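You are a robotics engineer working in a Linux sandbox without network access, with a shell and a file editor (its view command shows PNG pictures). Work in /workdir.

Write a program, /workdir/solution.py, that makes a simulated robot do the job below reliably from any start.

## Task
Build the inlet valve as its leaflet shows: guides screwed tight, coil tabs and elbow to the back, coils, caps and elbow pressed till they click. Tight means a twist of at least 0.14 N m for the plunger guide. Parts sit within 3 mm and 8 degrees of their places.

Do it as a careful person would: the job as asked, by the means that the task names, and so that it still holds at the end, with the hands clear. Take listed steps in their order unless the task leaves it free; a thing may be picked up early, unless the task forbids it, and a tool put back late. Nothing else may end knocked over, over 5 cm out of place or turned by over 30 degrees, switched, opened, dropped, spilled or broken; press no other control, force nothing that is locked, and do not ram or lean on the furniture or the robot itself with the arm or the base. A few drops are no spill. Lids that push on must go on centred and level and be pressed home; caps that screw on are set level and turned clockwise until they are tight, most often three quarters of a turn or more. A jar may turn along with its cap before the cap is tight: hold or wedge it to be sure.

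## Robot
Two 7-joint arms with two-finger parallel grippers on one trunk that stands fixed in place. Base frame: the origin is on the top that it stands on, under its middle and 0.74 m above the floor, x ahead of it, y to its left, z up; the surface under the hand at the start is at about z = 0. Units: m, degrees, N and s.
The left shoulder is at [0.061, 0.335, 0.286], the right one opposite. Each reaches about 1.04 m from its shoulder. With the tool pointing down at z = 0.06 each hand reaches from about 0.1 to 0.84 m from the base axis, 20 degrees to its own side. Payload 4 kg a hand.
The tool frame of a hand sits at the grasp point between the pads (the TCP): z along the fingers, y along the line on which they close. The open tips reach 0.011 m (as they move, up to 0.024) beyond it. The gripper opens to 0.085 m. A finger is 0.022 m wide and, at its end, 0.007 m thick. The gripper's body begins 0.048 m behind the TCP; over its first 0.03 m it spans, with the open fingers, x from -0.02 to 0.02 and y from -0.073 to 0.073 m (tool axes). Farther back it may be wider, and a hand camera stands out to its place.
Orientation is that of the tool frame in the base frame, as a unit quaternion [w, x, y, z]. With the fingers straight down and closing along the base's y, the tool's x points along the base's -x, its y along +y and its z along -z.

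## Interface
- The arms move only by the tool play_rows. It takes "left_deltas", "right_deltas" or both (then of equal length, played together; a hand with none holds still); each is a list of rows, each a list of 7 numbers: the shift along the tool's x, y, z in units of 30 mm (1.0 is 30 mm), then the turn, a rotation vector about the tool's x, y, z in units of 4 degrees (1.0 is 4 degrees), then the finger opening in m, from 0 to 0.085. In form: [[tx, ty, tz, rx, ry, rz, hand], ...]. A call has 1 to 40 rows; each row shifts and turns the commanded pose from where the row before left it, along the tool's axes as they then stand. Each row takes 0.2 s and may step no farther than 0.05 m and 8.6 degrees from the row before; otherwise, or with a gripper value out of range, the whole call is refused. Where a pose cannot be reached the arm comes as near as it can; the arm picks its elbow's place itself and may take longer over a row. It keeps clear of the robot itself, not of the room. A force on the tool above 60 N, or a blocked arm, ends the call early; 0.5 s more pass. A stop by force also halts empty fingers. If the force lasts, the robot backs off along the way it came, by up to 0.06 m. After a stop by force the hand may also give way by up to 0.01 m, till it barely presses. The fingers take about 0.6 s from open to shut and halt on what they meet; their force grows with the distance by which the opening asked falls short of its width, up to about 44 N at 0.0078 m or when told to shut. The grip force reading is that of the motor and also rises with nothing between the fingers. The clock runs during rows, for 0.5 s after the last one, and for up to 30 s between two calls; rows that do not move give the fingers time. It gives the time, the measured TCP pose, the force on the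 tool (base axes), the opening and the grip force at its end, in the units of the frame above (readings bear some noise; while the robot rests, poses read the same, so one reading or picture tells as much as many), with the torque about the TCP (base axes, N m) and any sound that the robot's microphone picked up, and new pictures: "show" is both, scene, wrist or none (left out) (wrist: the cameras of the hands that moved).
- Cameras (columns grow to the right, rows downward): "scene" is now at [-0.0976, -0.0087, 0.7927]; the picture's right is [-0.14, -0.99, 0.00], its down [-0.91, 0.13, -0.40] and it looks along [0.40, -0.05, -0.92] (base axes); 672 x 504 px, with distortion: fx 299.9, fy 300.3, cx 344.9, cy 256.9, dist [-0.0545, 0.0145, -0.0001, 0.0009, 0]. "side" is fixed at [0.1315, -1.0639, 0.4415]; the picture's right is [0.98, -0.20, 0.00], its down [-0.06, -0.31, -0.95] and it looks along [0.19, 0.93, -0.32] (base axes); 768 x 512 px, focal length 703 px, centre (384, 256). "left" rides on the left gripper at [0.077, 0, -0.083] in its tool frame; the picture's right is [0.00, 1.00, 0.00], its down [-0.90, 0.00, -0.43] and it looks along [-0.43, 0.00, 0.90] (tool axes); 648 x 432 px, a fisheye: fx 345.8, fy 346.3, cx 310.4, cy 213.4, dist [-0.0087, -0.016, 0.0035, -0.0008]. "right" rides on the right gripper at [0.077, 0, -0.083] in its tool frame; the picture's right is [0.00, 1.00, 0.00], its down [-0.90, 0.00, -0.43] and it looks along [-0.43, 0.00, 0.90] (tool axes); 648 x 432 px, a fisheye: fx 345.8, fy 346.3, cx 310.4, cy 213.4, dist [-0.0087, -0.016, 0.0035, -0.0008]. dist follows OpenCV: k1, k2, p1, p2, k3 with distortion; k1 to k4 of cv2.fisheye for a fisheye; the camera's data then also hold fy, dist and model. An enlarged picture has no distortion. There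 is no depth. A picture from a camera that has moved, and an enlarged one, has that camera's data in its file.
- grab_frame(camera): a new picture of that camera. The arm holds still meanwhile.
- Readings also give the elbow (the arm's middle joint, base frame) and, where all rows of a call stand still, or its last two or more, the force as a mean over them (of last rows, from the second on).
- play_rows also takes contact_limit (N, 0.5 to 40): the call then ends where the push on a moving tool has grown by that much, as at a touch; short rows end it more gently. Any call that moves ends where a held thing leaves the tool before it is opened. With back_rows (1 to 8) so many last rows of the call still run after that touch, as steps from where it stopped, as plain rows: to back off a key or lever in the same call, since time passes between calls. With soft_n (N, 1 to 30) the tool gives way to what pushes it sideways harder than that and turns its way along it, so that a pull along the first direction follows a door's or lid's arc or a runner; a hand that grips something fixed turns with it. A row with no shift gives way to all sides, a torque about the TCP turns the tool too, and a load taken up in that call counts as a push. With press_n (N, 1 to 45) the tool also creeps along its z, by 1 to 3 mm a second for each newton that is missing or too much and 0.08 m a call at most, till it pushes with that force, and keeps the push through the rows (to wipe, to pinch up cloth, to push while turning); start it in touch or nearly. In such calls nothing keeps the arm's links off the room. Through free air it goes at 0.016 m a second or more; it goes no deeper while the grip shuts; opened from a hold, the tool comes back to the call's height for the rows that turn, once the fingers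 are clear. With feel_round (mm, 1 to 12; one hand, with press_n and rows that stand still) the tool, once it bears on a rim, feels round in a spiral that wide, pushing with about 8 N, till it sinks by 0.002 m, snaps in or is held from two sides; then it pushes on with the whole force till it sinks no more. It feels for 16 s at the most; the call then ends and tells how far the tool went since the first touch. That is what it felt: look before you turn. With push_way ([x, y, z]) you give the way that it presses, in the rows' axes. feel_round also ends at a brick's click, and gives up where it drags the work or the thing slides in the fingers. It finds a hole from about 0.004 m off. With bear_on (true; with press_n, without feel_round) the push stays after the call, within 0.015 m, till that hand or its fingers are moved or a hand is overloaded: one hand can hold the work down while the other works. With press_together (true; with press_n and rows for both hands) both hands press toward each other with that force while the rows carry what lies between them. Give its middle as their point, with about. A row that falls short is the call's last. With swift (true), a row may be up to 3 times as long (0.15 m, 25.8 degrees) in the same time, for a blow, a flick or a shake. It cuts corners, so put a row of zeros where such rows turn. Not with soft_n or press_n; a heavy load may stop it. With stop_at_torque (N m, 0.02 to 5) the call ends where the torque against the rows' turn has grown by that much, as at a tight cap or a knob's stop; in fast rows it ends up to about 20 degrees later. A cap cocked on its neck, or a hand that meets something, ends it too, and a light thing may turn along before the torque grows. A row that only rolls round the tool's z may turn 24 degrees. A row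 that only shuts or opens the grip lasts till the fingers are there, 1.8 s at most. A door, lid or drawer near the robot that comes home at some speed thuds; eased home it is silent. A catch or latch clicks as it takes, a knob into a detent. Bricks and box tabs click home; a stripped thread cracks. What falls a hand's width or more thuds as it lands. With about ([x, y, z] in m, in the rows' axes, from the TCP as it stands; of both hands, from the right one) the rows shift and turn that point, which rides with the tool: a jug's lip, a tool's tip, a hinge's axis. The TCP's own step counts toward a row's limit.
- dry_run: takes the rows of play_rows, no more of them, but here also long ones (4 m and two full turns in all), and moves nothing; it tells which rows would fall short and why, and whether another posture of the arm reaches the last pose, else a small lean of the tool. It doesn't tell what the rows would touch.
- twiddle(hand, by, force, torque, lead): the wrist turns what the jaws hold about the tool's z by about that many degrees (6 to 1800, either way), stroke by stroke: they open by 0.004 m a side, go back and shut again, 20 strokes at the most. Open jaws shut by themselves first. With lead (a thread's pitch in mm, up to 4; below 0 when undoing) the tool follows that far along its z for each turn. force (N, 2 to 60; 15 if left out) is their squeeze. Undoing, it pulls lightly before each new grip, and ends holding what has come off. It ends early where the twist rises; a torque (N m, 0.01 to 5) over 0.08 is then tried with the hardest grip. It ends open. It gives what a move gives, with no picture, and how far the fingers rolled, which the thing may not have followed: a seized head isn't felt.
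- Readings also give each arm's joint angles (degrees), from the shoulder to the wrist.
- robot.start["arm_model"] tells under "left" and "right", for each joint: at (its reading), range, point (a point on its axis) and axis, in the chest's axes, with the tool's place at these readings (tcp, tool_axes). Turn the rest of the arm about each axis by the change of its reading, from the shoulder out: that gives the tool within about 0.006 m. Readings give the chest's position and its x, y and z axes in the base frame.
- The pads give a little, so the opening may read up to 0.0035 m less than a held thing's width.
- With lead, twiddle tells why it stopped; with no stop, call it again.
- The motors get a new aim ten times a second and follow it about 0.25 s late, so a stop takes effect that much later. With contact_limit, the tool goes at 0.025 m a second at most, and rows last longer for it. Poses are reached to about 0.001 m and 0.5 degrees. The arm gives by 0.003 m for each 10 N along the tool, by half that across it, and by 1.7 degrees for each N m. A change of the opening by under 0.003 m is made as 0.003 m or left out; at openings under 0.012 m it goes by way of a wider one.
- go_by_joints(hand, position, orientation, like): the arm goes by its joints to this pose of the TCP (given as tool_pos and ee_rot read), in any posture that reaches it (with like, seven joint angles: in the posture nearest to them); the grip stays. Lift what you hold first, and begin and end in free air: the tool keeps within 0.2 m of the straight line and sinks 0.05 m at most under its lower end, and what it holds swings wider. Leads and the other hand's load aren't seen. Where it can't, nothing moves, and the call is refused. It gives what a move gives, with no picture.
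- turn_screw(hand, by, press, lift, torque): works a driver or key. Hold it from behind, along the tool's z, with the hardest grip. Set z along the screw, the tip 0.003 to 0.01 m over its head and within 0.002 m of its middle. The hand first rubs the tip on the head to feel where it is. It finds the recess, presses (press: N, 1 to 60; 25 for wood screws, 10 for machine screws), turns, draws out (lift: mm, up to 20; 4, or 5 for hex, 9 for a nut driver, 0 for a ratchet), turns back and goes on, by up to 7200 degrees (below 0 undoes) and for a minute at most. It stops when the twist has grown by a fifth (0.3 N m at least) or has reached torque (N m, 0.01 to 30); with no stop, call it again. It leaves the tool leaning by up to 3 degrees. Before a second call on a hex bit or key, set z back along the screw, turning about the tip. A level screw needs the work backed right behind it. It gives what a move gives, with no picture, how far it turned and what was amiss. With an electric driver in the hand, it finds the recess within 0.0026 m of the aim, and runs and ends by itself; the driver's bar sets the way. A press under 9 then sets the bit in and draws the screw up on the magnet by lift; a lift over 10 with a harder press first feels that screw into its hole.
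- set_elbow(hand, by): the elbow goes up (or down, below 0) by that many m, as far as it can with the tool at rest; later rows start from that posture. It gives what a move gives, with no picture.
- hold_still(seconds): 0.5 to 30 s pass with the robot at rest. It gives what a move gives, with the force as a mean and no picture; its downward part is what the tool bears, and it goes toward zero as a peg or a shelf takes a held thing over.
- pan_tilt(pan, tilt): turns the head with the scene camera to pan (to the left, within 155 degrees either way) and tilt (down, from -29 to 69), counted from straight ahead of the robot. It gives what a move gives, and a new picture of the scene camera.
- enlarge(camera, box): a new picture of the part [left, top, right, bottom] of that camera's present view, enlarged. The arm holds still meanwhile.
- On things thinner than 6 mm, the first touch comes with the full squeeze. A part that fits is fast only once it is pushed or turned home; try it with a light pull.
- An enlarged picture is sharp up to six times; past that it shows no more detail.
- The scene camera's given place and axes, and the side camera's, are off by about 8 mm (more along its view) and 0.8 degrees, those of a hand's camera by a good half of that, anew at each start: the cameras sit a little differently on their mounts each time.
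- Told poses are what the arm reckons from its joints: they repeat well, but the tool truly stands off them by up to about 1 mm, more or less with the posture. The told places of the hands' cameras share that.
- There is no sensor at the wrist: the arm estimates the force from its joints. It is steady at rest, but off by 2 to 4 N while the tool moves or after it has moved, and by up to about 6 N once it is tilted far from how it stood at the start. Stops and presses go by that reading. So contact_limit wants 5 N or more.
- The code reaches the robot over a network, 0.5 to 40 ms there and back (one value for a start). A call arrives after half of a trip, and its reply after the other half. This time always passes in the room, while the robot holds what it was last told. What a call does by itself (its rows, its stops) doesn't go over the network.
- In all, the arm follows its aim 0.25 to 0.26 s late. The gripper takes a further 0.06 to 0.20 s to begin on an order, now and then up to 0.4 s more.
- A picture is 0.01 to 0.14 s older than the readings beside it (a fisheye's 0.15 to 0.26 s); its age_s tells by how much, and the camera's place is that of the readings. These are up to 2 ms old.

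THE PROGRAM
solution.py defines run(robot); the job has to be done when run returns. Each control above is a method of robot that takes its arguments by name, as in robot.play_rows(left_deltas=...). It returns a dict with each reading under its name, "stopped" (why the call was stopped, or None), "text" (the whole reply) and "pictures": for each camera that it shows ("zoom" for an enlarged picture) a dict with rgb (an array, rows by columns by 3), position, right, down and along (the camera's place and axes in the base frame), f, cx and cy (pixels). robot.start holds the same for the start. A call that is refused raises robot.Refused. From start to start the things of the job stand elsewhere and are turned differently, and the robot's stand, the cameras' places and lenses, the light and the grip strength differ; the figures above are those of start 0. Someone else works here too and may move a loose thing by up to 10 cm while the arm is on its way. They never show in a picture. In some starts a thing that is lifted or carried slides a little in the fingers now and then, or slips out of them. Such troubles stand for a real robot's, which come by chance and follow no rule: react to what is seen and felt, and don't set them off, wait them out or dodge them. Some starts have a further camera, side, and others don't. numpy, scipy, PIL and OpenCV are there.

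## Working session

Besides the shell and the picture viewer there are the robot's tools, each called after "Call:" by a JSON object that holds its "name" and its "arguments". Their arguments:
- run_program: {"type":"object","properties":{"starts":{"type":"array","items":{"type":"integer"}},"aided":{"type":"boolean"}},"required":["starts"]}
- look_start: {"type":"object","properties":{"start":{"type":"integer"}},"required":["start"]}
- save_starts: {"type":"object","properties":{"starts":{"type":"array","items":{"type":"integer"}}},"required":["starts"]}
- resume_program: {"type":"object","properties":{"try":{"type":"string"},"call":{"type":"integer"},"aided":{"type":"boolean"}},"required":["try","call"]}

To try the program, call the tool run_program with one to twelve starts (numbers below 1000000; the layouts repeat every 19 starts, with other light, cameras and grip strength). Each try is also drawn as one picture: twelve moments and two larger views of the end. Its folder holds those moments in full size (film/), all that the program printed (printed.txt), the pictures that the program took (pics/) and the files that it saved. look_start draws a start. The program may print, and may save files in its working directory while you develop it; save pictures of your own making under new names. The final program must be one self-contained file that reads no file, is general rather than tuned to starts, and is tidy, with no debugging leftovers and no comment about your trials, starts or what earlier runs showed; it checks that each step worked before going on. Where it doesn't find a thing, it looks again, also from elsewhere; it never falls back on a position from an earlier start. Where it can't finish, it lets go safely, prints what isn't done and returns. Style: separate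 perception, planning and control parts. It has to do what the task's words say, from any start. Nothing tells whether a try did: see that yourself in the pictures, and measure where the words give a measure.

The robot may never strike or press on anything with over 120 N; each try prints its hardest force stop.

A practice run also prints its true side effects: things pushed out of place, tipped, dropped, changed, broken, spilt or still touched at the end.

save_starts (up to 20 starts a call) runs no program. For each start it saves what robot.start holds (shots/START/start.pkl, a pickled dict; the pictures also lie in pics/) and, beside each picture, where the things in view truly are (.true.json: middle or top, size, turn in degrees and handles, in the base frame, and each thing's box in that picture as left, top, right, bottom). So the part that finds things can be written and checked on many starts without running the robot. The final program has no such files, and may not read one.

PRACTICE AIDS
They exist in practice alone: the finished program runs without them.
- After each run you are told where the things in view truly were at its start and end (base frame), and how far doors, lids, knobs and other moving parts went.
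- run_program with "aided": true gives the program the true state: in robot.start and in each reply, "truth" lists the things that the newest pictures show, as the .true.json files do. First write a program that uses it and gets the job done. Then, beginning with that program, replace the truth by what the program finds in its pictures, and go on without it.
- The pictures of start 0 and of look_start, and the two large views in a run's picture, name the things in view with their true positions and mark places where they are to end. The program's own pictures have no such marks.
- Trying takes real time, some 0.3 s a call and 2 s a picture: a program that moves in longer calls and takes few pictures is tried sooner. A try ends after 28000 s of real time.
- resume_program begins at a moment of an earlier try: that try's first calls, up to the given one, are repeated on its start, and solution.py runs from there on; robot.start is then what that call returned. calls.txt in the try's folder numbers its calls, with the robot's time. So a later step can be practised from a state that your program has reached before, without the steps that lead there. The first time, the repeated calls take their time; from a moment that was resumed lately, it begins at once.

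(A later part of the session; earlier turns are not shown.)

```bash
cd /workdir; cat src/0_head.py src/a_geometry.py
```

```text
import dataclasses
import functools
import itertools

import cv2
import numpy as np
from scipy import ndimage
from scipy.spatial.transform import Rotation


# ======================================================================================
# Geometry: rigid frames (4 x 4 matrices, metres) and the solids that models are made of
# ======================================================================================

MM = 0.001
UP = np.array([0.0, 0.0, 1.0])


def unit(v):
    v = np.asarray(v, float)
    return v / np.maximum(np.linalg.norm(v, axis=-1, keepdims=True), 1e-12)


def frame(rotation=None, position=(0.0, 0.0, 0.0)):
    result = np.eye(4)
    if rotation is not None:
        result[:3, :3] = rotation
    result[:3, 3] = position
    return result


def shift(x=0.0, y=0.0, z=0.0):
    return frame(None, (x, y, z))


def turn(axis, degrees):
    """A turn about 'x', 'y', 'z' or a vector."""
    axis = np.eye(3)["xyz".index(axis)] if isinstance(axis, str) else unit(axis)
    return frame(Rotation.from_rotvec(axis * np.radians(degrees)).as_matrix())


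def turns(axis, degrees):
    """A stack of frames, turned about 'x', 'y' or 'z' by each of the angles."""
    angles = np.radians(np.asarray(degrees, float))
    first, second = ("xyz".index(axis) + 1) % 3, ("xyz".index(axis) + 2) % 3
    result = np.tile(np.eye(4), angles.shape + (1, 1))
    result[..., first, first] = result[..., second, second] = np.cos(angles)
    result[..., second, first], result[..., first, second] = np.sin(angles), -np.sin(angles)
    return result


def shifts(vectors):
    """A stack of frames, shifted by each of the vectors."""
    result = np.tile(np.eye(4), np.shape(vectors)[:-1] + (1, 1))
    result[..., :3, 3] = vectors
    return result


def turn_onto(a, b):
    """The shortest turn that takes direction a to direction b."""
    axis = np.cross(a, b)
    if np.linalg.norm(axis) < 1e-9:
        axis = np.cross(a, (0.3, 0.5, 0.8))
    return turn(axis, angle_between(a, b))


def angle_between(a, b):
    return np.degrees(np.arccos(np.clip(np.sum(unit(a) * unit(b), axis=-1), -1.0, 1.0)))


def wrapped(degrees):
    return (degrees + 180.0) % 360.0 - 180.0


def inverse(pose):
    return np.linalg.inv(pose)


def carry(pose, points):
    """Points taken through one frame, or through each of a stack of frames."""
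    moved = points @ np.swapaxes(pose[..., :3, :3], -1, -2)
    return moved + (pose[:3, 3] if pose.ndim == 2 else pose[..., None, :3, 3])


def small_move(vector):
    """The frame for three shifts and a rotation vector."""
    return frame(Rotation.from_rotvec(vector[3:]).as_matrix(), vector[:3])


def move_between(a, b):
    """The shifts and the rotation vector that lead from frame a to frame b, in a's axes."""
    step = inverse(a) @ b
    return np.concatenate([step[:3, 3], Rotation.from_matrix(step[:3, :3]).as_rotvec()])


def apart(a, b):
    """The distance and the angle in degrees between two frames."""
    move = move_between(a, b)
    return np.linalg.norm(move[:3]), np.degrees(np.linalg.norm(move[3:]))


def between(a, b, share):
    """The frame that lies a share of the straight way from a to b."""
    return a @ small_move(move_between(a, b) * share)


def ramp(value, zero, one):
    """Runs from 0 to 1 as the value goes from the one mark to the other."""
    return np.clip((value - zero) / (one - zero), 0.0, 1.0)


def spaced(low, high, step):
    """The middles of equal cells, none longer than step, between two values."""
    count = max(1, int(np.ceil(abs(high - low) / step)))
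    return low + (np.arange(count) + 0.5) * (high - low) / count


class Turned:
    """A solid of revolution about the z axis of its place.

    The outline is a closed loop of (radius, height) in mm that runs outward along the bottom
    and up the outside. A word among the corners names the paint of the stretches that follow.
    """

    CELL = 0.1 * MM

    def __init__(self, *outline, place=None):
        corners, self.paints, paint = [], [], "plain"
        for item in outline:
            if isinstance(item, str):
                paint = item
            else:
                corners.append(item)
                self.paints.append(paint)
        self.corners = np.array(corners, float) * MM
        self.place = np.eye(4) if place is None else place
        self.from_owner = inverse(self.place)
        self.floor = self.corners[:, 1].min() - 2 * MM
        loop = np.vstack([self.corners, self.corners * (-1, 1)]) - (0.0, self.floor)
        middle = int((loop[:, 0].max() + 2 * MM) / self.CELL)
        mask = np.zeros((int((loop[:, 1].max() + 2 * MM) / self.CELL), 2 * middle + 1), np.uint8)
        for half in np.split(loop, 2):
            cv2.fillPoly(mask, [np.rint(half / self.CELL + (middle, 0)).astype(np.int32)], 1)
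        field = cv2.distanceTransform(1 - mask, cv2.DIST_L2, 5) - cv2.distanceTransform(mask, cv2.DIST_L2, 5)
        self.field = field[:, middle:] * self.CELL

    def stretches(self):
        for i, paint in enumerate(self.paints):
            a, b = self.corners[i], self.corners[(i + 1) % len(self.paints)]
            if max(a[0], b[0]) > 0:
                yield a, b, unit((b[1] - a[1], a[0] - b[0])), paint

    def distance(self, points):
        local = carry(self.from_owner, points)
        row = (local[..., 2] - self.floor) / self.CELL
        column = np.hypot(local[..., 0], local[..., 1]) / self.CELL
        rows, columns = self.field.shape
        near_row, near_column = np.clip(row, 0, rows - 1), np.minimum(column, columns - 1)
        beyond = np.hypot(row - near_row, column - near_column) * self.CELL
        return self.field[(near_row + 0.5).astype(int), (near_column + 0.5).astype(int)] + beyond

    def lines(self, eye, step):
        """Points, with directions, on the creases and on the outline as seen from the eye."""
        eye = carry(self.from_owner, eye)
        points, directions = [], []
        for radius, height in self.corners[self.corners[:, 0] > 0]:
            around = spaced(0, 2 * np.pi, step / radius)
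            c, s = np.cos(around), np.sin(around)
            points.append(np.stack([radius * c, radius * s, np.full_like(c, height)], 1))
            directions.append(np.stack([-s, c, 0 * c], 1))
        for a, b, normal, _ in self.stretches():
            reach = normal[0] * np.hypot(eye[0], eye[1])
            offset = normal[0] * a[0] + normal[1] * (a[1] - eye[2])
            if normal[0] < 0.1 or abs(offset) >= reach:
                continue
            along = a + spaced(0, 1, step / np.linalg.norm(b - a))[:, None] * (b - a)
            for side in (-1, 1):
                around = np.arctan2(eye[1], eye[0]) + side * np.arccos(offset / reach)
                lift = np.array([[np.cos(around), np.sin(around), 0], [0, 0, 1]])
                points.append(along @ lift)
                directions.append(np.tile(unit((b - a) @ lift), (len(along), 1)))
        return carry(self.place, np.vstack(points)), np.vstack(directions) @ self.place[:3, :3].T

    def skin(self, step):
        """Patches of the surface: (points, normals scaled by their area, paint)."""
        for a, b, normal, paint in self.stretches():
            length = np.linalg.norm(b - a)
            shares = spaced(0, 1, step / length)
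            for radius, height in a + shares[:, None] * (b - a):
                around = spaced(0, 2 * np.pi, step / radius) + height / step
                c, s, one = np.cos(around), np.sin(around), np.ones(len(around))
                area = length / len(shares) * 2 * np.pi * radius / len(around)
                points = np.stack([radius * c, radius * s, height * one], 1)
                normals = np.stack([normal[0] * c, normal[0] * s, normal[1] * one], 1)
                yield carry(self.place, points), area * normals @ self.place[:3, :3].T, paint


class Block:
    """A box between two corners (mm), with its edges rounded by a radius."""

    def __init__(self, low, high, paint="plain", rounding=0.0):
        low, high = np.array(low, float) * MM, np.array(high, float) * MM
        self.middle, self.half = (low + high) / 2, np.abs(high - low) / 2
        self.paint, self.rounding = paint, rounding * MM

    def distance(self, points):
        out = np.abs(points - self.middle) - self.half + self.rounding
        return np.linalg.norm(np.maximum(out, 0), axis=-1) + np.minimum(out.max(-1), 0) - self.rounding

    def lines(self, eye, step):
        points, directions = [np.zeros((0, 3))], [np.zeros((0, 3))]
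        core = self.half - self.rounding
        for axis, first, second in itertools.product(range(3), (-1, 1), (-1, 1)):
            direction, corner = np.eye(3)[axis], np.roll((0, first, second), axis)
            anchor = self.middle + corner * core
            bulge = unit(np.cross(direction, eye - anchor))
            bulge *= 1 if bulge @ corner > 0 else -1
            if np.any(bulge * corner < 0):
                if self.rounding > 1 * MM:
                    continue
                bulge = unit(corner)
            along = spaced(-core[axis], core[axis], step)
            points.append(anchor + self.rounding * bulge + along[:, None] * direction)
            directions.append(np.tile(direction, (len(along), 1)))
        return np.vstack(points), np.vstack(directions)

    def lattice(self, step):
        """Points all over the surface, with its edges and corners among them."""
        ranges = [np.linspace(-1, 1, int(np.ceil(2 * h / step)) + 1) for h in self.half]
        points = np.array(list(itertools.product(*ranges)))
        return self.middle + points[np.abs(points).max(1) == 1] * self.half

    def skin(self, step):
        for axis, side in itertools.product(range(3), (-1, 1)):
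            ranges = [spaced(-h, h, step) for h in self.half]
            ranges[axis] = [side * self.half[axis]]
            points = np.array(list(itertools.product(*ranges))) + self.middle
            area = 4 * np.prod(self.half) / self.half[axis] / len(points)
            yield points, np.tile(side * area * np.eye(3)[axis], (len(points), 1)), self.paint


class Model:
    """A rigid thing made of solids."""

    def __init__(self, solids, step=1.5 * MM):
        self.solids, self.step = solids, step

    def bounds(self):
        """The middle and the radius of a ball round the whole of it."""
        points = self.skin(2 * self.step)[0]
        middle = (points.min(0) + points.max(0)) / 2
        return middle, np.linalg.norm(points - middle, axis=1).max() + self.step

    def distance(self, points):
        return np.min([solid.distance(points) for solid in self.solids], axis=0)

    def hides(self, points, eye):
        """Whether this thing stands between each point and the eye (both in its own frame)."""
        rays = unit(eye - points)
        travelled = np.full(len(points), 0.6 * MM)
        hidden = np.zeros(len(points), bool)
        going = np.arange(len(points))
        for _ in range(40):
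            gap = self.distance(points[going] + travelled[going, None] * rays[going])
            hidden[going] = gap < -0.2 * MM
            travelled[going] += np.maximum(gap, 0.7 * MM)
            going = going[~hidden[going] & (travelled[going] < 0.09)]
            if not len(going):
                break
        return hidden

    def lines(self, eye):
        """The points of its edges that can be seen from the eye, with their directions."""
        found = [solid.lines(eye, self.step) for solid in self.solids]
        points, directions = (np.vstack(column) for column in zip(*found))
        seen = ~self.hides(points, eye)
        return points[seen], directions[seen]

    @functools.lru_cache(maxsize=None)
    def skin(self, step):
        """Points, area-scaled normals and paints of the outer surface."""
        patches = [patch for solid in self.solids for patch in solid.skin(step)]
        points, normals = (np.vstack([patch[i] for patch in patches]) for i in (0, 1))
        paints = np.concatenate([[patch[2]] * len(patch[0]) for patch in patches])
        outside = self.distance(points + 0.4 * MM * unit(normals)) > 0.1 * MM
        return points[outside], normals[outside], paints[outside]
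```

```bash
cd /workdir; cat src/b_catalogue.py
```

```text
# ======================================================================================
# Catalogue: the shapes of the parts, the valve, the board and the hand (sizes in mm)
# ======================================================================================

@dataclasses.dataclass(eq=False)
class Hold:
    """Where the pads may pinch a part: between them lie the contact points, in its own frame."""

    width: float
    contacts: np.ndarray
    closing: tuple = None       # the line on which they close; None for any across the z axis


def along_axis(width, low, high):
    return Hold(width * MM, np.outer(spaced(low, high, 1.0), UP) * MM)


def across_faces(width, middle, radius, closing):
    ring = [(radius * np.cos(a), radius * np.sin(a), 0) for a in spaced(0, 2 * np.pi, 0.5)]
    return Hold(width * MM, (carry(turn_onto(UP, closing), np.array(ring)) + middle) * MM, closing)


@dataclasses.dataclass(eq=False)
class Kind:
    """A sort of thing. Its own z axis points up when it sits in the valve."""

    name: str
    model: Model
    colour: str                 # the paint that gives it away in a picture
    rests: tuple = ((0, 0),)    # how it may lie: (tilt about y, after a spin about z)
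    holds: tuple = ()
    round: bool = True          # whether a spin about z leaves it as it was
    height: float = 0.0
    delicate: bool = False


def coil_kind(colour):
    pins = [Block((22, y - 0.4, 20), (30, y + 0.4, 26), "steel") for y in (-4.4, 4.4)]
    body = Turned("steel", (8.3, 0), (16, 0), (16, 2), colour, (15.7, 2.01), "steel", (15.7, 30), (16, 30.01),
                  (16, 32), "shade", (6.9, 32), "steel", (6.9, 1.4))
    model = Model([body, Block((12, -8.8, 16), (22, 8.8, 29), colour, 0.7), *pins])
    rests = [(0, 0), (180, 0), *itertools.product((45, 90, 135), (-65, 65)), (45, 0), (45, 180), (90, 180)]
    return Kind(f"{colour} coil", model, colour, tuple(rests), (along_axis(32, 0, 32),), False, 32 * MM)


def cap_kind(colour):
    model = Model([Turned(colour, (13.7, 0), (16.25, 0), (16.25, 32), (15.4, 33), (0, 33), (0, 31), (13.7, 31))])
    rests = ((0, 0), (25, 0), (90, 0), (155, 0), (180, 0))
    return Kind(f"{colour} cap", model, colour, rests, (along_axis(32.5, 0, 32),), height=33 * MM)


def elbow_kind():
    barbs = [corner for z in (14.95, 20.7, 26.45) for corner in ((5.4, z), (6.3, z + 0.01))]
    model = Model([Block((-9, -9, 12), (9, 9, 34), "yellow", 2.7),
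                   Turned("yellow", (0, 0), (4.7, 0), (6, 1.3), (6, 13), (0, 13)),
                   Turned("yellow", (0, 8), (5.4, 8), *barbs, (5.4, 32.2), (0, 32.2),
                          place=shift(z=25 * MM) @ turn("y", 90))])
    holds = (across_faces(41.2, (11.6, 0, 25), 4, (1, 0, 0)), across_faces(18, (0, 0, 27), 4, (0, 1, 0)),
             across_faces(34, (0, 0, 17), 3.5, (0, 0, 1)))
    rests = ((90, 90), (90, -90), (90, 180), (180, 0), (35, 0))
    return Kind("elbow", model, "yellow", rests, holds, False, 34 * MM)


ELBOW = elbow_kind()
DIAPHRAGM = Kind(
    "diaphragm",
    Model([Turned("black", (0, 0), (10.05, 0), (10.85, 0.8), (10.85, 3), "white", (6.9, 3), (6.9, 15), (5.3, 15),
                  "shade", (4.2, 13.9), (4.2, 7), (0, 7))], MM),
    "black", ((0, 0), (25, 0), (47, 0), (75, 0), (108, 0), (180, 0)), (along_axis(13.8, 4, 15),),
    height=15 * MM, delicate=True)
PLUNGER = Kind(
    "plunger", Model([Turned("steel", (0, 0), (3, 0), (4, 1), (4, 29), (3, 30), (0, 30))], MM),
    "steel", ((0, 0), (70, 0), (90, 0)), (along_axis(8, 1, 29),), height=30 * MM)
GUIDE = Kind(
    "guide",
    Model([Turned("black", (15.1, 0), (17.4, 0), (17.4, 18.7), (16.8, 18.71), (16.8, 21.2), "steel", (6.55, 21.2),
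                  (6.55, 56.2), (4.75, 58), "black", (0, 58), (0, 19), (15.1, 19))]),
    "black", ((0, 0), (20, 0), (75, 0), (90, 0), (106, 0), (124, 0)),
    (along_axis(13.1, 23, 56), along_axis(35.4, 0, 19)), height=58 * MM)
SCREEN = Kind(
    "screen",
    Model([Turned("green", (0, 0), (7.8, 0), (9, 1.2), (9, 6), (12.3, 6), (12.3, 8.6), "steel", (7.5, 8.6),
                  (7.4, 18), (5.1, 20), (0, 20))], MM),
    "green", ((0, 0), (30, 0), (60, 0), (118, 0), (180, 0)), (along_axis(15, 9.5, 18),),
    height=20 * MM, delicate=True)
COILS = {colour: coil_kind(colour) for colour in ("red", "blue")}
CAPS = {colour: cap_kind(colour) for colour in ("red", "blue")}
HOLDERS = [Kind("holder", Model([Turned("brown", (inner, 0), (outer, 0), (outer, height), (inner, height))], MM),
                "brown") for inner, outer, height in ((6.3, 10.5, 12), (4.3, 7.5, 12))]

# The valve's frame: on the board under its middle, x to the back, y to the hot side.
SIDES = {"red": 34, "blue": -34}
SEAT_X, INLET_X, OUTLET_X = 16, -32, 48


def valve_kind():
    def socket(x, y, foot, top, outer, inner, floor, chamfer):
        return Turned("white", (0, foot), (outer, foot), (outer, top), (inner + chamfer, top), "shade",
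                      (inner, top - chamfer), (inner, floor), (0, floor), place=shift(x * MM, y * MM))

    solids = [Block((-65, -71, 0), (65, 71, 14), "steel"), Block((-3, -54, 14), (35, 54, 33), "white", 2.5),
              Block((33, -11, 14), (60, 11, 23), "white", 1.5), socket(OUTLET_X, 0, 22, 37, 10.55, 6.15, 23, 1.2)]
    for colour, y in SIDES.items():
        solids += [socket(SEAT_X, y, 32, 46, 14.1, 11.4, 40.4, 1), socket(INLET_X, y, 23, 41, 13.25, 9.25, 27, 1),
                   Turned(colour, (0, 14), (16.45, 14), (16.45, 24), (0, 24), place=shift(INLET_X * MM, y * MM)),
                   Block((-18, y - 7.8, 14), (-1, y + 7.8, 23.8), "white", 1.5)]
    return Kind("valve", Model(solids, 2 * MM), "white", round=False)


VALVE = valve_kind()

# The board's frame: on the table under its middle. The leaflet stands behind it.
BOARD_TOP = 11 * MM
BOARD_HALF = np.array([160, 370]) * MM
BOARD = Model([Block((-160, -370, 0), (160, 370, 11)), Block((-160, 360, 0), (160, 370, 33)),
               Block((-160, -370, 0), (160, -360, 33))], 4 * MM)
ROOM = Model([Block((178, -900, 0), (600, 900, 120)), Block((215, -900, 0), (600, 900, 280)),
              Block((370, -900, 0), (600, 900, 900)), Block((-500, 690, 0), (600, 900, 900))], 0.1)


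@dataclasses.dataclass(eq=False)
class Step:
    """One part of the leaflet: where the part ends in the valve, and how it gets there."""

    kind: Kind
    where: str
    home: np.ndarray
    travel: float               # how far above its home it meets what takes it
    fastening: str = None       # None, "click" or "screw"

    def __str__(self):
        return f"{self.kind.name} ({self.where})"


def leaflet():
    def on_both_sides(kinds, where, x, z, travel, fastening=None):
        return [Step(kinds[colour] if isinstance(kinds, dict) else kinds, f"{colour} {where}",
                     shift(x * MM, y * MM, z * MM), travel * MM, fastening) for colour, y in SIDES.items()]

    return [Step(ELBOW, "outlet", shift(OUTLET_X * MM, 0, 25 * MM), 12 * MM, "click"),
            *on_both_sides(DIAPHRAGM, "seat", SEAT_X, 40.4, 5.6),
            *on_both_sides(PLUNGER, "seat", SEAT_X, 47.4, 8),
            *on_both_sides(GUIDE, "seat", SEAT_X, 37.8, 40, "screw"),
            *on_both_sides(COILS, "seat", SEAT_X, 59.2, 36.6, "click"),
            *on_both_sides(SCREEN, "inlet", INLET_X, 34.3, 6.7),
            *on_both_sides(CAPS, "inlet", INLET_X, 24.2, 30, "click")]


# The hand, in its tool frame.
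PAD_HALF_WIDTH = 11 * MM
FULL_OPENING = 85 * MM
TOOL_DOWN = frame(np.diag([-1.0, 1.0, -1.0]))
CAMERA_ON_TOOL = frame(np.array([[0, -0.9026, -0.4305], [1, 0, 0], [0, -0.4305, 0.9026]]), (0.077, 0, -0.083))


def tip_reach(opening):
    """How far the finger tips lie beyond the tool's point."""
    return np.interp(opening / MM, (0, 14, 24, 36, 45, 56, 85), (23.6, 24, 23.6, 22.5, 21.5, 19.5, 11)) * MM


@functools.lru_cache(maxsize=None)
def hand_shape(opening_mm):
    """The fingers as a model, and points all over the hand and the wrist."""
    gap, tip = opening_mm / 2, tip_reach(opening_mm * MM) / MM
    fingers = [(Block((-x, side * inner, low), (x, side * outer, high)), step) for side in (-1, 1)
               for x, inner, outer, low, high, step in (
                   (11, gap, gap + 7, tip - 6, tip, 3), (11, gap, gap + 13, tip - 38, tip - 6, 5),
                   (19, max(gap - 8, 1), gap + 28, tip - 58, tip - 38, 8))]
    reach = max(gap + 28, 64)
    body = [(Block((-20, -reach, -85), (20, reach, tip - 58)), 13), (Block((-55, -18, -118), (-20, 18, -82)), 15),
            (Block((62, -15, -115), (98, 15, -81)), 12), (Block((35, -47, -163), (80, 47, -140)), 24),
            (Block((-38, -38, -220), (38, 38, -85)), 26), (Block((-48, -48, -355), (48, 48, -220)), 34)]
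    points = np.vstack([block.lattice(step * MM) for block, step in fingers + body])
    return Model([block for block, _ in fingers]), points
```

```bash
cd /workdir; cat src/c_views.py src/e_kinematics.py
```

```text
# ======================================================================================
# Perception: pictures, and fitting models to the edges in them
# ======================================================================================

class View:
    """An undistorted picture with the pose of its camera (x right, y down, z along the view)."""

    def __init__(self, picture, mounting=None, blinds=()):
        self.rgb = np.asarray(picture["rgb"])
        self.focal = float(picture["f"])
        self.centre = np.array([picture["cx"], picture["cy"]]) - 0.5
        axes = np.array([picture["right"], picture["down"], picture["along"]], float).T
        self.told = frame(Rotation.from_matrix(axes).as_matrix(), picture["position"])
        self.pose = self.told if mounting is None else self.told @ mounting
        self.size = np.array(self.rgb.shape[1::-1])
        self.blinds = list(blinds)      # (model, pose): things that may stand in the way

    def pixels(self, in_camera):
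        return self.focal * in_camera[..., :2] / np.maximum(in_camera[..., 2:], 1e-3) + self.centre

    def project(self, points):
        return self.pixels(carry(inverse(self.pose), np.asarray(points)))

    def rays(self, pixels):
        flat = (np.asarray(pixels, float) - self.centre) / self.focal
        return unit(np.concatenate([flat, np.ones_like(flat[..., :1])], -1) @ self.pose[:3, :3].T)

    def at_height(self, pixels, height):
        rays = self.rays(pixels)
        return self.pose[:3, 3] + rays * (height - self.pose[2, 3]) / np.minimum(rays[..., 2:], -1e-3)

    def within(self, pixels, margin=0):
        return np.all((pixels >= margin) & (pixels <= self.size - 1 - margin), axis=-1)

    def unblocked(self, points):
        """Whether each point lies in the picture with no known thing before it."""
        clear = self.within(self.project(points), 3)
        eye = self.pose[:3, 3]
        for model, pose in self.blinds:
            local = inverse(pose)
            clear[clear] = ~model.hides(carry(local, points[clear]), carry(local, eye))
        return clear

    def slopes(self, blur):
        """Colour gradients (x then y) of a picture with its shadows lifted, and their noise."""
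        tones = cv2.GaussianBlur(np.log(self.rgb.astype(np.float32) + 25), (0, 0), blur)
        slopes = [cv2.Sobel(tones, -1, *order, scale=blur / 8) for order in ((1, 0), (0, 1))]
        return slopes, float(np.percentile(np.linalg.norm(slopes[0][::4, ::4], axis=-1), 30))

    def edges_across(self, pixels, normals, reach):
        """Offsets (px) and strengths (0 to 1) of the edges that cross each search line."""
        step = max(1.0, reach / 8)
        (slope_x, slope_y), noise = self.slopes(2 ** (round(2 * np.log2(step)) / 2) * 1.1)
        count = int(np.ceil(reach / step)) + 1
        offsets = np.arange(-count, count + 1) * step
        spots = (pixels[:, None] + offsets[:, None] * normals[:, None]).astype(np.float32)
        gx, gy = (cv2.remap(g, spots, None, cv2.INTER_LINEAR) for g in (slope_x, slope_y))
        nx, ny = normals[:, None, :1], normals[:, None, 1:]
        across, along = np.linalg.norm(gx * nx + gy * ny, axis=-1), np.linalg.norm(gy * nx - gx * ny, axis=-1)
        before, here, after = across[:, :-2], across[:, 1:-1], across[:, 2:]
        peak = (here > before) & (here >= after)
        fine = 0.5 * (before - after) / np.minimum(before - 2 * here + after, -1e-9)
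        power = np.maximum(here - 1.5 * along[:, 1:-1], 0) ** 2 * peak
        return offsets[1:-1] + step * fine * peak, power / (power + (0.012 + 3 * noise) ** 2)


class Sighting:
    """The visible edge points of a model at some pose, and the picture's edges near them."""

    def __init__(self, view, model, in_camera, reach):
        points, directions = model.lines(inverse(in_camera)[:3, 3])
        seen = view.unblocked(carry(view.pose @ in_camera, points))
        self.view, self.points, self.share_seen = view, points[seen], seen.mean() if len(seen) else 0.0
        spots = carry(in_camera, self.points)
        self.pixels = view.pixels(spots)
        run = view.pixels(carry(in_camera, self.points + 1e-4 * directions[seen])) - self.pixels
        self.scale = view.focal / max(np.median(spots[:, 2]) if len(spots) else 1.0, 0.02)
        self.normals = unit(run[:, ::-1] * (1, -1))
        self.lengths = np.minimum(np.linalg.norm(run, axis=1) / (1e-4 * self.scale), 1.0)
        self.offsets = self.strengths = np.zeros((0, 1))
        if len(spots):
            self.offsets, self.strengths = view.edges_across(self.pixels, self.normals, max(reach * self.scale, 3))

    def moved(self, in_camera):
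        """How far (px) each edge point goes across its edge when the model takes another pose."""
        return np.sum((self.view.pixels(carry(in_camera, self.points)) - self.pixels) * self.normals, axis=1)

    def match(self, moved, spread):
        """For each edge point: the way (px) to the picture's edges, and how sure that is."""
        gaps = self.offsets - moved[:, None]
        weights = self.strengths * np.exp(-0.5 * (gaps / max(spread * self.scale, 0.8)) ** 2)
        total = weights.sum(1)
        return (weights * gaps).sum(1) / (total + 1e-9), self.lengths * np.minimum(total, 1.0)


def fit_edges(subjects, poses_for, loose, reaches, start=None):
    """Finds the unknowns that lay models' edges on their pictures' edges.

    subjects is a list of (view, model); poses_for(unknowns) gives each model's pose in its
    camera; loose tells how far each unknown may be expected to stray from zero; reaches are
    the ever shorter distances over which edges are sought. Returns the unknowns and, for each
    subject, the share of its edges that the picture bears out.
    """
    loose = np.asarray(loose, float)
    unknowns = np.zeros(len(loose)) if start is None else np.array(start, float)
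    for reach in reaches:
        poses = poses_for(unknowns)
        sightings = [Sighting(view, model, pose, reach) for (view, model), pose in zip(subjects, poses)]
        nudged = [poses_for(unknowns + 1e-5 * axis) for axis in np.eye(len(loose))]
        slopes = [np.stack([s.moved(other[i]) for other in nudged], 1) / 1e-5 for i, s in enumerate(sightings)]
        change = np.zeros(len(loose))
        for spread in reach * np.array([0.6, 0.6, 0.5, 0.4, 0.3, 0.3]):
            normal, pull = np.diag(loose ** -2.0), -(unknowns + change) / loose ** 2
            for sighting, slope in zip(sightings, slopes):
                gaps, weights = sighting.match(slope @ change, spread)
                weights = weights / max(3 * spread * sighting.scale, 2.0) ** 2
                normal = normal + slope.T @ (slope * weights[:, None])
                pull = pull + slope.T @ (weights * gaps)
            change += 1.3 * np.linalg.solve(normal, pull)
        unknowns = unknowns + change
    support = [s.match(slope @ change, 0.25 * MM)[1].sum() / max(s.lengths.sum(), 20.0)
               for s, slope in zip(sightings, slopes)]
    return unknowns, np.array(support)


# ======================================================================================
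# Planning: what the arms can reach, what is in the way, and routes
# ======================================================================================

class Kinematics:
    """An arm with its elbow straight up. Angles count in degrees about +z and +y in turn."""

    def __init__(self, model, chest):
        move, points, axes = chest, [], []
        for at, point, axis in zip(model["at"], np.array(model["point"]), np.array(model["axis"])):
            points.append(carry(move, point))
            axes.append(move[:3, :3] @ axis)
            move = move @ shifts(point) @ turn(axis, -at) @ shifts(-point)
        tool = move @ frame(np.array(model["tool_axes"]).T, model["tcp"])
        self.signs = np.sign(np.array(axes)[:, 1:].sum(1))
        self.shoulder = np.array([*points[0][:2], points[1][2]])
        self.upper, self.fore = points[3][2] - points[1][2], points[5][2] - points[3][2]
        self.aside = points[5][1] - points[0][1]
        self.hand = shifts(-points[5]) @ tool

    def pose(self, angles):
        base, lift, _, bend, twist, pitch, roll = np.moveaxis(angles, -1, 0)
        return (shifts(self.shoulder) @ turns("z", base) @ turns("y", lift) @ shift(0, self.aside, self.upper)
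                @ turns("y", bend) @ shift(z=self.fore) @ turns("z", twist) @ turns("y", pitch) @ turns("z", roll)
                @ self.hand)

    def postures(self, poses):
        """The angles for each pose, with the wrist folded one way and the other."""
        wrists = poses @ inverse(self.hand)
        x, y, z = np.moveaxis(wrists[..., :3, 3] - self.shoulder, -1, 0)
        out = np.sqrt(np.maximum(x * x + y * y - self.aside ** 2, 1e-6))
        base = np.degrees(np.arctan2(y, x) - np.arctan2(self.aside, out))
        cosine = (out * out + z * z - self.upper ** 2 - self.fore ** 2) / (2 * self.upper * self.fore)
        bend = np.arccos(np.clip(cosine, -1, 1))
        lift = np.arctan2(out, z) - np.arctan2(self.fore * np.sin(bend), self.upper + self.fore * np.cos(bend))
        rest = turns("y", -np.degrees(lift + bend)) @ turns("z", -base) @ wrists
        twist = np.degrees(np.arctan2(rest[..., 1, 2], rest[..., 0, 2]))
        pitch = np.degrees(np.arccos(np.clip(rest[..., 2, 2], -1, 1)))
        roll = np.degrees(np.arctan2(rest[..., 2, 1], -rest[..., 2, 0]))
        arm = [base, np.degrees(lift), 0 * base, np.degrees(bend)]
        return np.stack([np.stack(arm + [twist, pitch, roll], -1),
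                         np.stack(arm + [wrapped(twist + 180), -pitch, wrapped(roll + 180)], -1)], -2)

    @staticmethod
    def awkwardness(angles):
        """About 0 for an easy posture, 1 and more near the joints' ends, infinite beyond them."""
        base, _, _, bend, twist, pitch, roll = np.moveaxis(np.abs(angles), -1, 0)
        near = np.stack([ramp(base, 90, 150), ramp(bend, 132, 143), ramp(bend, 55, 15), ramp(twist, 80, 165),
                         ramp(pitch, 98, 114), ramp(roll, 130, 168)])
        return np.where(near.max(0) < 1, 2 * (near ** 2).sum(0) + 0.5 * ramp(pitch, 20, 0), np.inf)

    def strain(self, poses):
        return self.awkwardness(self.postures(poses)).min(-1)

    def way(self, start, joints, goal):
        """Tool poses from start to goal along which no joint has to pass its end."""
        now = np.array(joints) * self.signs
        starts, goals = self.postures(start), self.postures(goal)
        starts[:, 4::2] = now[4::2] + wrapped(starts[:, 4::2] - now[4::2])
        first = starts[np.argmin(np.abs(starts - now)[:, 4:].sum(1))]
        last = goals[np.argmin(np.minimum(self.awkwardness(goals), 50) + np.abs(goals - first).sum(1) / 200)]
        shares = np.linspace(0, 1, 2 + int(np.abs(last - first).max() / 8))[1:]
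        poses = self.pose(first + np.outer(shares, last - first))
        poses[:, 2, 3] = start[2, 3] + shares * (goal[2, 3] - start[2, 3])
        return [*poses[:-1], goal]
```

```bash
cd /workdir; cat exp/base.py exp/rhead.py exp/e7.py; cat pr.sh lm.py mont.py; ls runs runs/016_start0 start0 start0/pics shots/0 shots/0/pics
```

```text
import numpy as np, cv2, pickle, time
from scipy.spatial.transform import Rotation as Rot
np.set_printoptions(precision=4,suppress=True,linewidth=160)
DOWN=np.diag([-1.,1,-1])
def rz(a): return Rot.from_euler('z',a,degrees=True).as_matrix()
def ry(a): return Rot.from_euler('y',a,degrees=True).as_matrix()
def rx(a): return Rot.from_euler('x',a,degrees=True).as_matrix()
def pose(r, hand):
    q = r[hand+'_ee_rot']
    return np.array(r[hand+'_tool_pos']), Rot.from_quat([q[1],q[2],q[3],q[0]]).as_matrix()
def quat(R):
    q=Rot.from_matrix(R).as_quat(); return [float(q[3]),float(q[0]),float(q[1]),float(q[2])]
def rows_to(p,R,p1,R1,w,step=0.045,ang=8):
    rv = Rot.from_matrix(R.T@R1).as_rotvec()
    n = max(1,int(np.ceil(max(np.linalg.norm(p1-p)/step, np.degrees(np.linalg.norm(rv))/ang))))
    out=[]
    for i in range(n):
        Ri = R@Rot.from_rotvec(rv*i/n).as_matrix()
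        out.append(list(Ri.T@(p1-p)/n/0.03)+list(np.degrees(rv)/n/4)+[w])
    return [[float(x) for x in r] for r in out]
def proj(cam,P):
    d=np.asarray(P,float)-cam['position']; v=np.stack([d@cam['right'],d@cam['down'],d@cam['along']],-1)
    if cam.get('model')=='fisheye':
        h=np.hypot(v[...,0],v[...,1]); th=np.arctan2(h,v[...,2]); k=cam['dist']
        thd=th*(1+k[0]*th**2+k[1]*th**4+k[2]*th**6+k[3]*th**8); s=thd/np.maximum(h,1e-9)
        return np.stack([cam['f']*v[...,0]*s+cam['cx'],cam['fy']*v[...,1]*s+cam['cy']],-1)
    x,y=v[...,0]/v[...,2],v[...,1]/v[...,2]; k=cam.get('dist',[0]*5); r2=x*x+y*y; s=1+k[0]*r2+k[1]*r2*r2
    return np.stack([cam['f']*x*s+cam['cx'],cam.get('fy',cam['f'])*y*s+cam['cy']],-1)
class Kin:
    def __init__(s,m,chest):
        s.at=np.radians(m['at']); s.lim=np.radians(m['range']); s.pt=np.array(m['point'])+chest
        s.ax=np.array(m['axis']); s.ax/=np.linalg.norm(s.ax,axis=1)[:,None]
        s.tcp=np.array(m['tcp'])+chest; s.R=np.array(m['tool_axes']).T
    def fk(s,q):
        n=len(q); R=np.tile(np.eye(3),(n,1,1)); t=np.zeros((n,3)); P=[];A=[]
        for j in range(7):
            P.append(R@s.pt[j]+t); A.append(R@s.ax[j])
            Rj=Rot.from_rotvec(np.outer(q[:,j]-s.at[j],s.ax[j])).as_matrix()
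            R=R@Rj; t=P[-1]-R@s.pt[j]
        return R@s.tcp+t,R@s.R,np.stack(P,1),np.stack(A,1)
    def ik(s,p,R,q,it=60):
        q=q.copy(); lo=s.lim[:,0]+0.08; hi=s.lim[:,1]-0.08
        for i in range(it):
            t,Rt,P,A=s.fk(q)
            e=np.concatenate([p-t,0.3*Rot.from_matrix(R@Rt.transpose(0,2,1)).as_rotvec()],1)
            J=np.concatenate([np.cross(A,t[:,None]-P),0.3*A],2).transpose(0,2,1)
            dq=(J.transpose(0,2,1)@np.linalg.solve(J@J.transpose(0,2,1)+1e-4*np.eye(6),e[...,None]))[...,0]
            dq*=np.minimum(1,0.4/np.abs(dq).max(1,keepdims=True).clip(1e-9))
            q=np.clip(q+dq,lo,hi)
        return q,np.linalg.norm(e,axis=1)
class Bot:
    def __init__(s,robot):
        s.robot=robot; s.r=robot.start; s.w={'left':0.085,'right':0.085}
        s.kin={h:Kin(robot.start['arm_model'][h],np.array([0,0,0.2858])) for h in s.w}
        s.cam={h:robot.start['pictures'][h] for h in s.w}
        s.log=[]
    def go(s,hand,p1,R1=None,w=None,show=None,still=1,step=0.045,**k):
        p,R=pose(s.r,hand)
        if w is not None: s.w[hand]=w
        w=s.w[hand]
        kw={hand+'_deltas':rows_to(p,R,np.array(p1,float),R if R1 is None else R1,w,step)+[[0,0,0,0,0,0,w]]*still}
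        if show: kw['show']=show
        s.r=s.robot.play_rows(**kw,**k)
        if s.r['stopped']: print('STOP',s.r['stopped'])
        return s.r
    def grip(s,hand,w,**k):
        s.w[hand]=w; s.r=s.robot.play_rows(**{hand+'_deltas':[[0,0,0,0,0,0,w]]*3},**k); return s.r
    def jump(s,hand,p,R):
        K=s.kin[hand]; q0=np.radians(s.r[hand+'_joint angles'])
        rng=np.random.default_rng(0)
        seeds=np.vstack([q0,rng.uniform([-1.5,0,-1.2,0.5,-1,0,-3],[1.5,1.2,1.2,2.3,1,1.8,3],(60,7))])
        q,e=K.ik(np.array(p,float),R,seeds)
        P=K.fk(q)[2]
        c=1e3*(e>1e-3)+0.15*np.abs(q-q0).sum(1)-6*P[:,3,2]+0.5*np.abs(q[:,2])+(np.abs(q[:,6])>2.7)*1+2*(q[:,1]<0)
        for i in np.argsort(c)[:4]:
            if c[i]>500: break
            try:
                s.r=s.robot.go_by_joints(hand=hand,position=[float(x) for x in p],orientation=quat(R),like=[float(x) for x in np.degrees(q[i])])
                s.like=np.degrees(q[i]); return True
            except s.robot.Refused as ex: print('refused',hand,np.round(p,3),np.degrees(q[i]).round(),ex)
        print('NOJUMP',hand,p); return False
    def fish(s,hand):
        p,R=pose(s.r,hand); c=dict(s.cam[hand]); c['position']=p+R@[0.077,0,-0.083]
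        c['right']=R@[0,1,0]; c['down']=R@[-0.9025,0,-0.4307]; c['along']=R@[-0.4307,0,0.9025]; return c
    def zoom(s,cam,box,tag=None):
        z=s.robot.enlarge(camera=cam,box=[int(round(b)) for b in box]); pic=z['pictures']['zoom']
        s.log.append(dict(cam=cam,tag=tag,pic=pic,box=box,read={k:v for k,v in s.r.items() if k not in('pictures','text')},truth=z.get('truth')))
        return pic
    def zoom_at(s,hand,c,half,tag=None):
        u=proj(s.fish(hand),c); u=np.clip(u,half,[648-half,432-half])
        return s.zoom(hand,[u[0]-half,u[1]-half,u[0]+half,u[1]+half],tag)
    def view_pose(s,c,yaw,pitch,dist):
        R1=rz(yaw)@ry(pitch)@DOWN
        return np.array(c)-R1@(np.array([0.077,0,-0.083])+np.array([-0.4307,0,0.9025])*dist),R1
    def save(s,name='log.pkl'): pickle.dump(s.log,open(name,'wb'))
ST=pickle.load(open('/workdir/shots/0/start.pkl','rb'))
def run(robot):
    robot.start=dict(robot.hold_still(seconds=0.5),**{k:ST[k] for k in('arm_model','pictures')}); b=Bot(robot)
    T=robot.grab_frame(camera='scene')['truth']
    def near(name,p): return min([t for t in T if t['name']==name],key=lambda t:np.linalg.norm(np.array(t['centre'][:2])-p))
    V=np.array([0.271,-0.08,0.011])
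    def say(tag,h):
        r=b.r; print('##',tag,'t',r['t'],r[h+'_tool_pos'],'F',r[h+'_ft_force'],'M',r[h+'_wrist_torque'],'w',r[h+'_width'],r[h+'_grasp_force'],'stop',r['stopped'],{k:v for k,v in r.items() if not k.startswith(('left_','right_')) and k not in('t','text','pictures','truth','stopped','chest position','chest axes','head pan, tilt')})
    def tr(name):
        z=robot.grab_frame(camera='scene'); print([(t['centre'],t.get('tilt'),t.get('yaw'),t['foot_top_z']) for t in z['truth'] if t['name']==name])
    def still(h,n,**k):
        b.r=robot.play_rows(**{h+'_deltas':[[0,0,0,0,0,0,b.w[h]]]*n},**k)
    def pick(h,c,R,w,tip):
        g=np.array(c)-R[:,2]*tip
        b.grip(h,w+0.016); b.jump(h,g-R[:,2]*0.06+[0,0,0.1],R); b.go(h,g-R[:,2]*0.05,R); b.go(h,g,R,contact_limit=15); b.grip(h,0.0); say('picked',h)
        b.go(h,g+[0,0,0.13],R); return g
    def insert(h,g,R,name,force,lead=0.015):
        b.go(h,g+[0,0,0.1],R); b.go(h,g+[0,0,lead],R,still=2); say('over '+name,h); b.zoom(h,[200,150,420,370],('over',name))
        b.go(h,g-[0,0,0.002],R,contact_limit=6,step=0.005); say('touch; aim %.4f'%g[2],h)
        still(h,8,press_n=force); say('pressed',h); b.zoom(h,[200,150,420,370],('in',name))
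    def leave(h,w):
        p,R=pose(b.r,h); b.grip(h,w+0.012); b.go(h,p-R[:,2]*0.05,R); b.zoom(h,[200,120,420,340],('left',''));  b.go(h,p-R[:,2]*0.05+[0,0,0.08],R)
    def poke(h,top,name,force):
        R=rz(180)@DOWN; g=np.array(top)+[0,0,0.0236]
        b.grip(h,0.0); b.jump(h,g+[0,0,0.08],R); b.go(h,g+[0,0,0.012],R); b.go(h,g-[0,0,0.003],R,contact_limit=6); say('poke touch; aim %.4f'%g[2],h)
        for f in force: still(h,8,press_n=f); say('poke %s %d'%(name,f),h)
        b.go(h,g+[0,0,0.1],R); tr(name)
    h='left'; b.w[h]=0.0; R0=rz(180)@DOWN
    seat=V+[0.016,-0.034,0]
    leave(h,0.032); R=rz(0)@DOWN
    g=seat+[0,0,0.0912+0.0238]; b.grip(h,0.018); b.go(h,g+[0,0,0.012],R); b.go(h,g-[0,0,0.002],R,contact_limit=6); say('touch',h)
    for f in (10,15,20,25,30,35,40,45):
        still(h,6,press_n=f); say('press %d'%f,h)
        if b.r.get('heard'): break
    b.go(h,g+[0,0,0.08],R); tr('blue coil'); b.zoom_at(h,seat+[0,0,0.08],80,('coil','home'))
    E=np.eye(4); E[:3,:3]=rz(113)@rx(-90); E[:3,3]=[0.4225,-0.0975,0.020]
    G=np.eye(4); a=np.radians(40)
    z=np.array([0,np.cos(a),-np.sin(a)]); y=np.array([1.,0,0]); x=np.cross(y,z)
    if (E[:3,:3]@x)[2]<0: x,y=-x,-y
    G[:3,:3]=np.stack([x,y,z],1); G[:3,3]=np.array([0.0116,0,0.025])-z*0.0215+z*0.004
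    W=E@G; print(W)
    pick(h,W[:3,3],W[:3,:3],0.0412,0.0)
    b.zoom(h,[170,120,450,400],('inhand','elbow')); tr('outlet elbow')
    b.save()
grep -v '^left_\|^right_\|^t:\|^chest\|^head\|^[a-z_]*pos:' runs/$1*/printed.txt | sed 's/"[a-z]* joints allow[^]]*\]//; s/the force on the tool changed by as much as was asked; the commanded pose now lies on the row.s line, as far along as the tool got/CONTACT/g' | cut -c1-${2:-300}
import pickle,sys,glob
from mont import mont
L=pickle.load(open(glob.glob('runs/%s*/log.pkl'%sys.argv[1])[0],'rb'))
print([(i,l['tag']) for i,l in enumerate(L)])
mont([l['pic']['rgb'][...,::-1].copy() for l in L],'pics/a.png',int(sys.argv[2]),int(sys.argv[3]))
import sys,cv2,numpy as np
def mont(files,out,cols=3,size=648,rot=False,label=True):
    ims=[]
    for f in files:
        im=cv2.imread(f) if isinstance(f,str) else f
        if rot: im=cv2.rotate(im,cv2.ROTATE_180)
        s=size/max(im.shape[:2]); im=cv2.resize(im,None,fx=s,fy=s,interpolation=cv2.INTER_AREA if s<1 else cv2.INTER_CUBIC)
        if label and isinstance(f,str): cv2.putText(im,f.split('/')[-1][:-4],(3,14),0,0.5,(0,255,255),1)
        ims.append(im)
    H=max(i.shape[0] for i in ims);W=max(i.shape[1] for i in ims)
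    ims=[cv2.copyMakeBorder(i,0,H-i.shape[0],0,W-i.shape[1],0) for i in ims]
    while len(ims)%cols: ims.append(np.zeros_like(ims[0]))
    cv2.imwrite(out,np.vstack([np.hstack(ims[r:r+cols]) for r in range(0,len(ims),cols)]))
if __name__=='__main__':
    mont(sys.argv[4:],sys.argv[1],int(sys.argv[2]),int(sys.argv[3]))
runs:
002_start9
003_start0
004_start0
005_start0
006_start3
007_start3
008_start0
009_start0
010_start0
011_start0
012_start0
013_start0
014_start0
015_start0
016_start0

runs/016_start0:
calls.txt
film
film.png
log.pkl
pics
printed.txt
solution.py

shots/0:
pics
start.pkl

shots/0/pics:
000_left.json
000_left.png
000_left.true.json
000_right.json
000_right.png
000_right.true.json
000_scene.json
000_scene.png
000_scene.true.json
000_side.json
000_side.png
000_side.true.json

start0:
pics

start0/pics:
000_left.json
000_left.png
000_right.json
000_right.png
000_scene.json
000_scene.png
000_side.json
000_side.png
```

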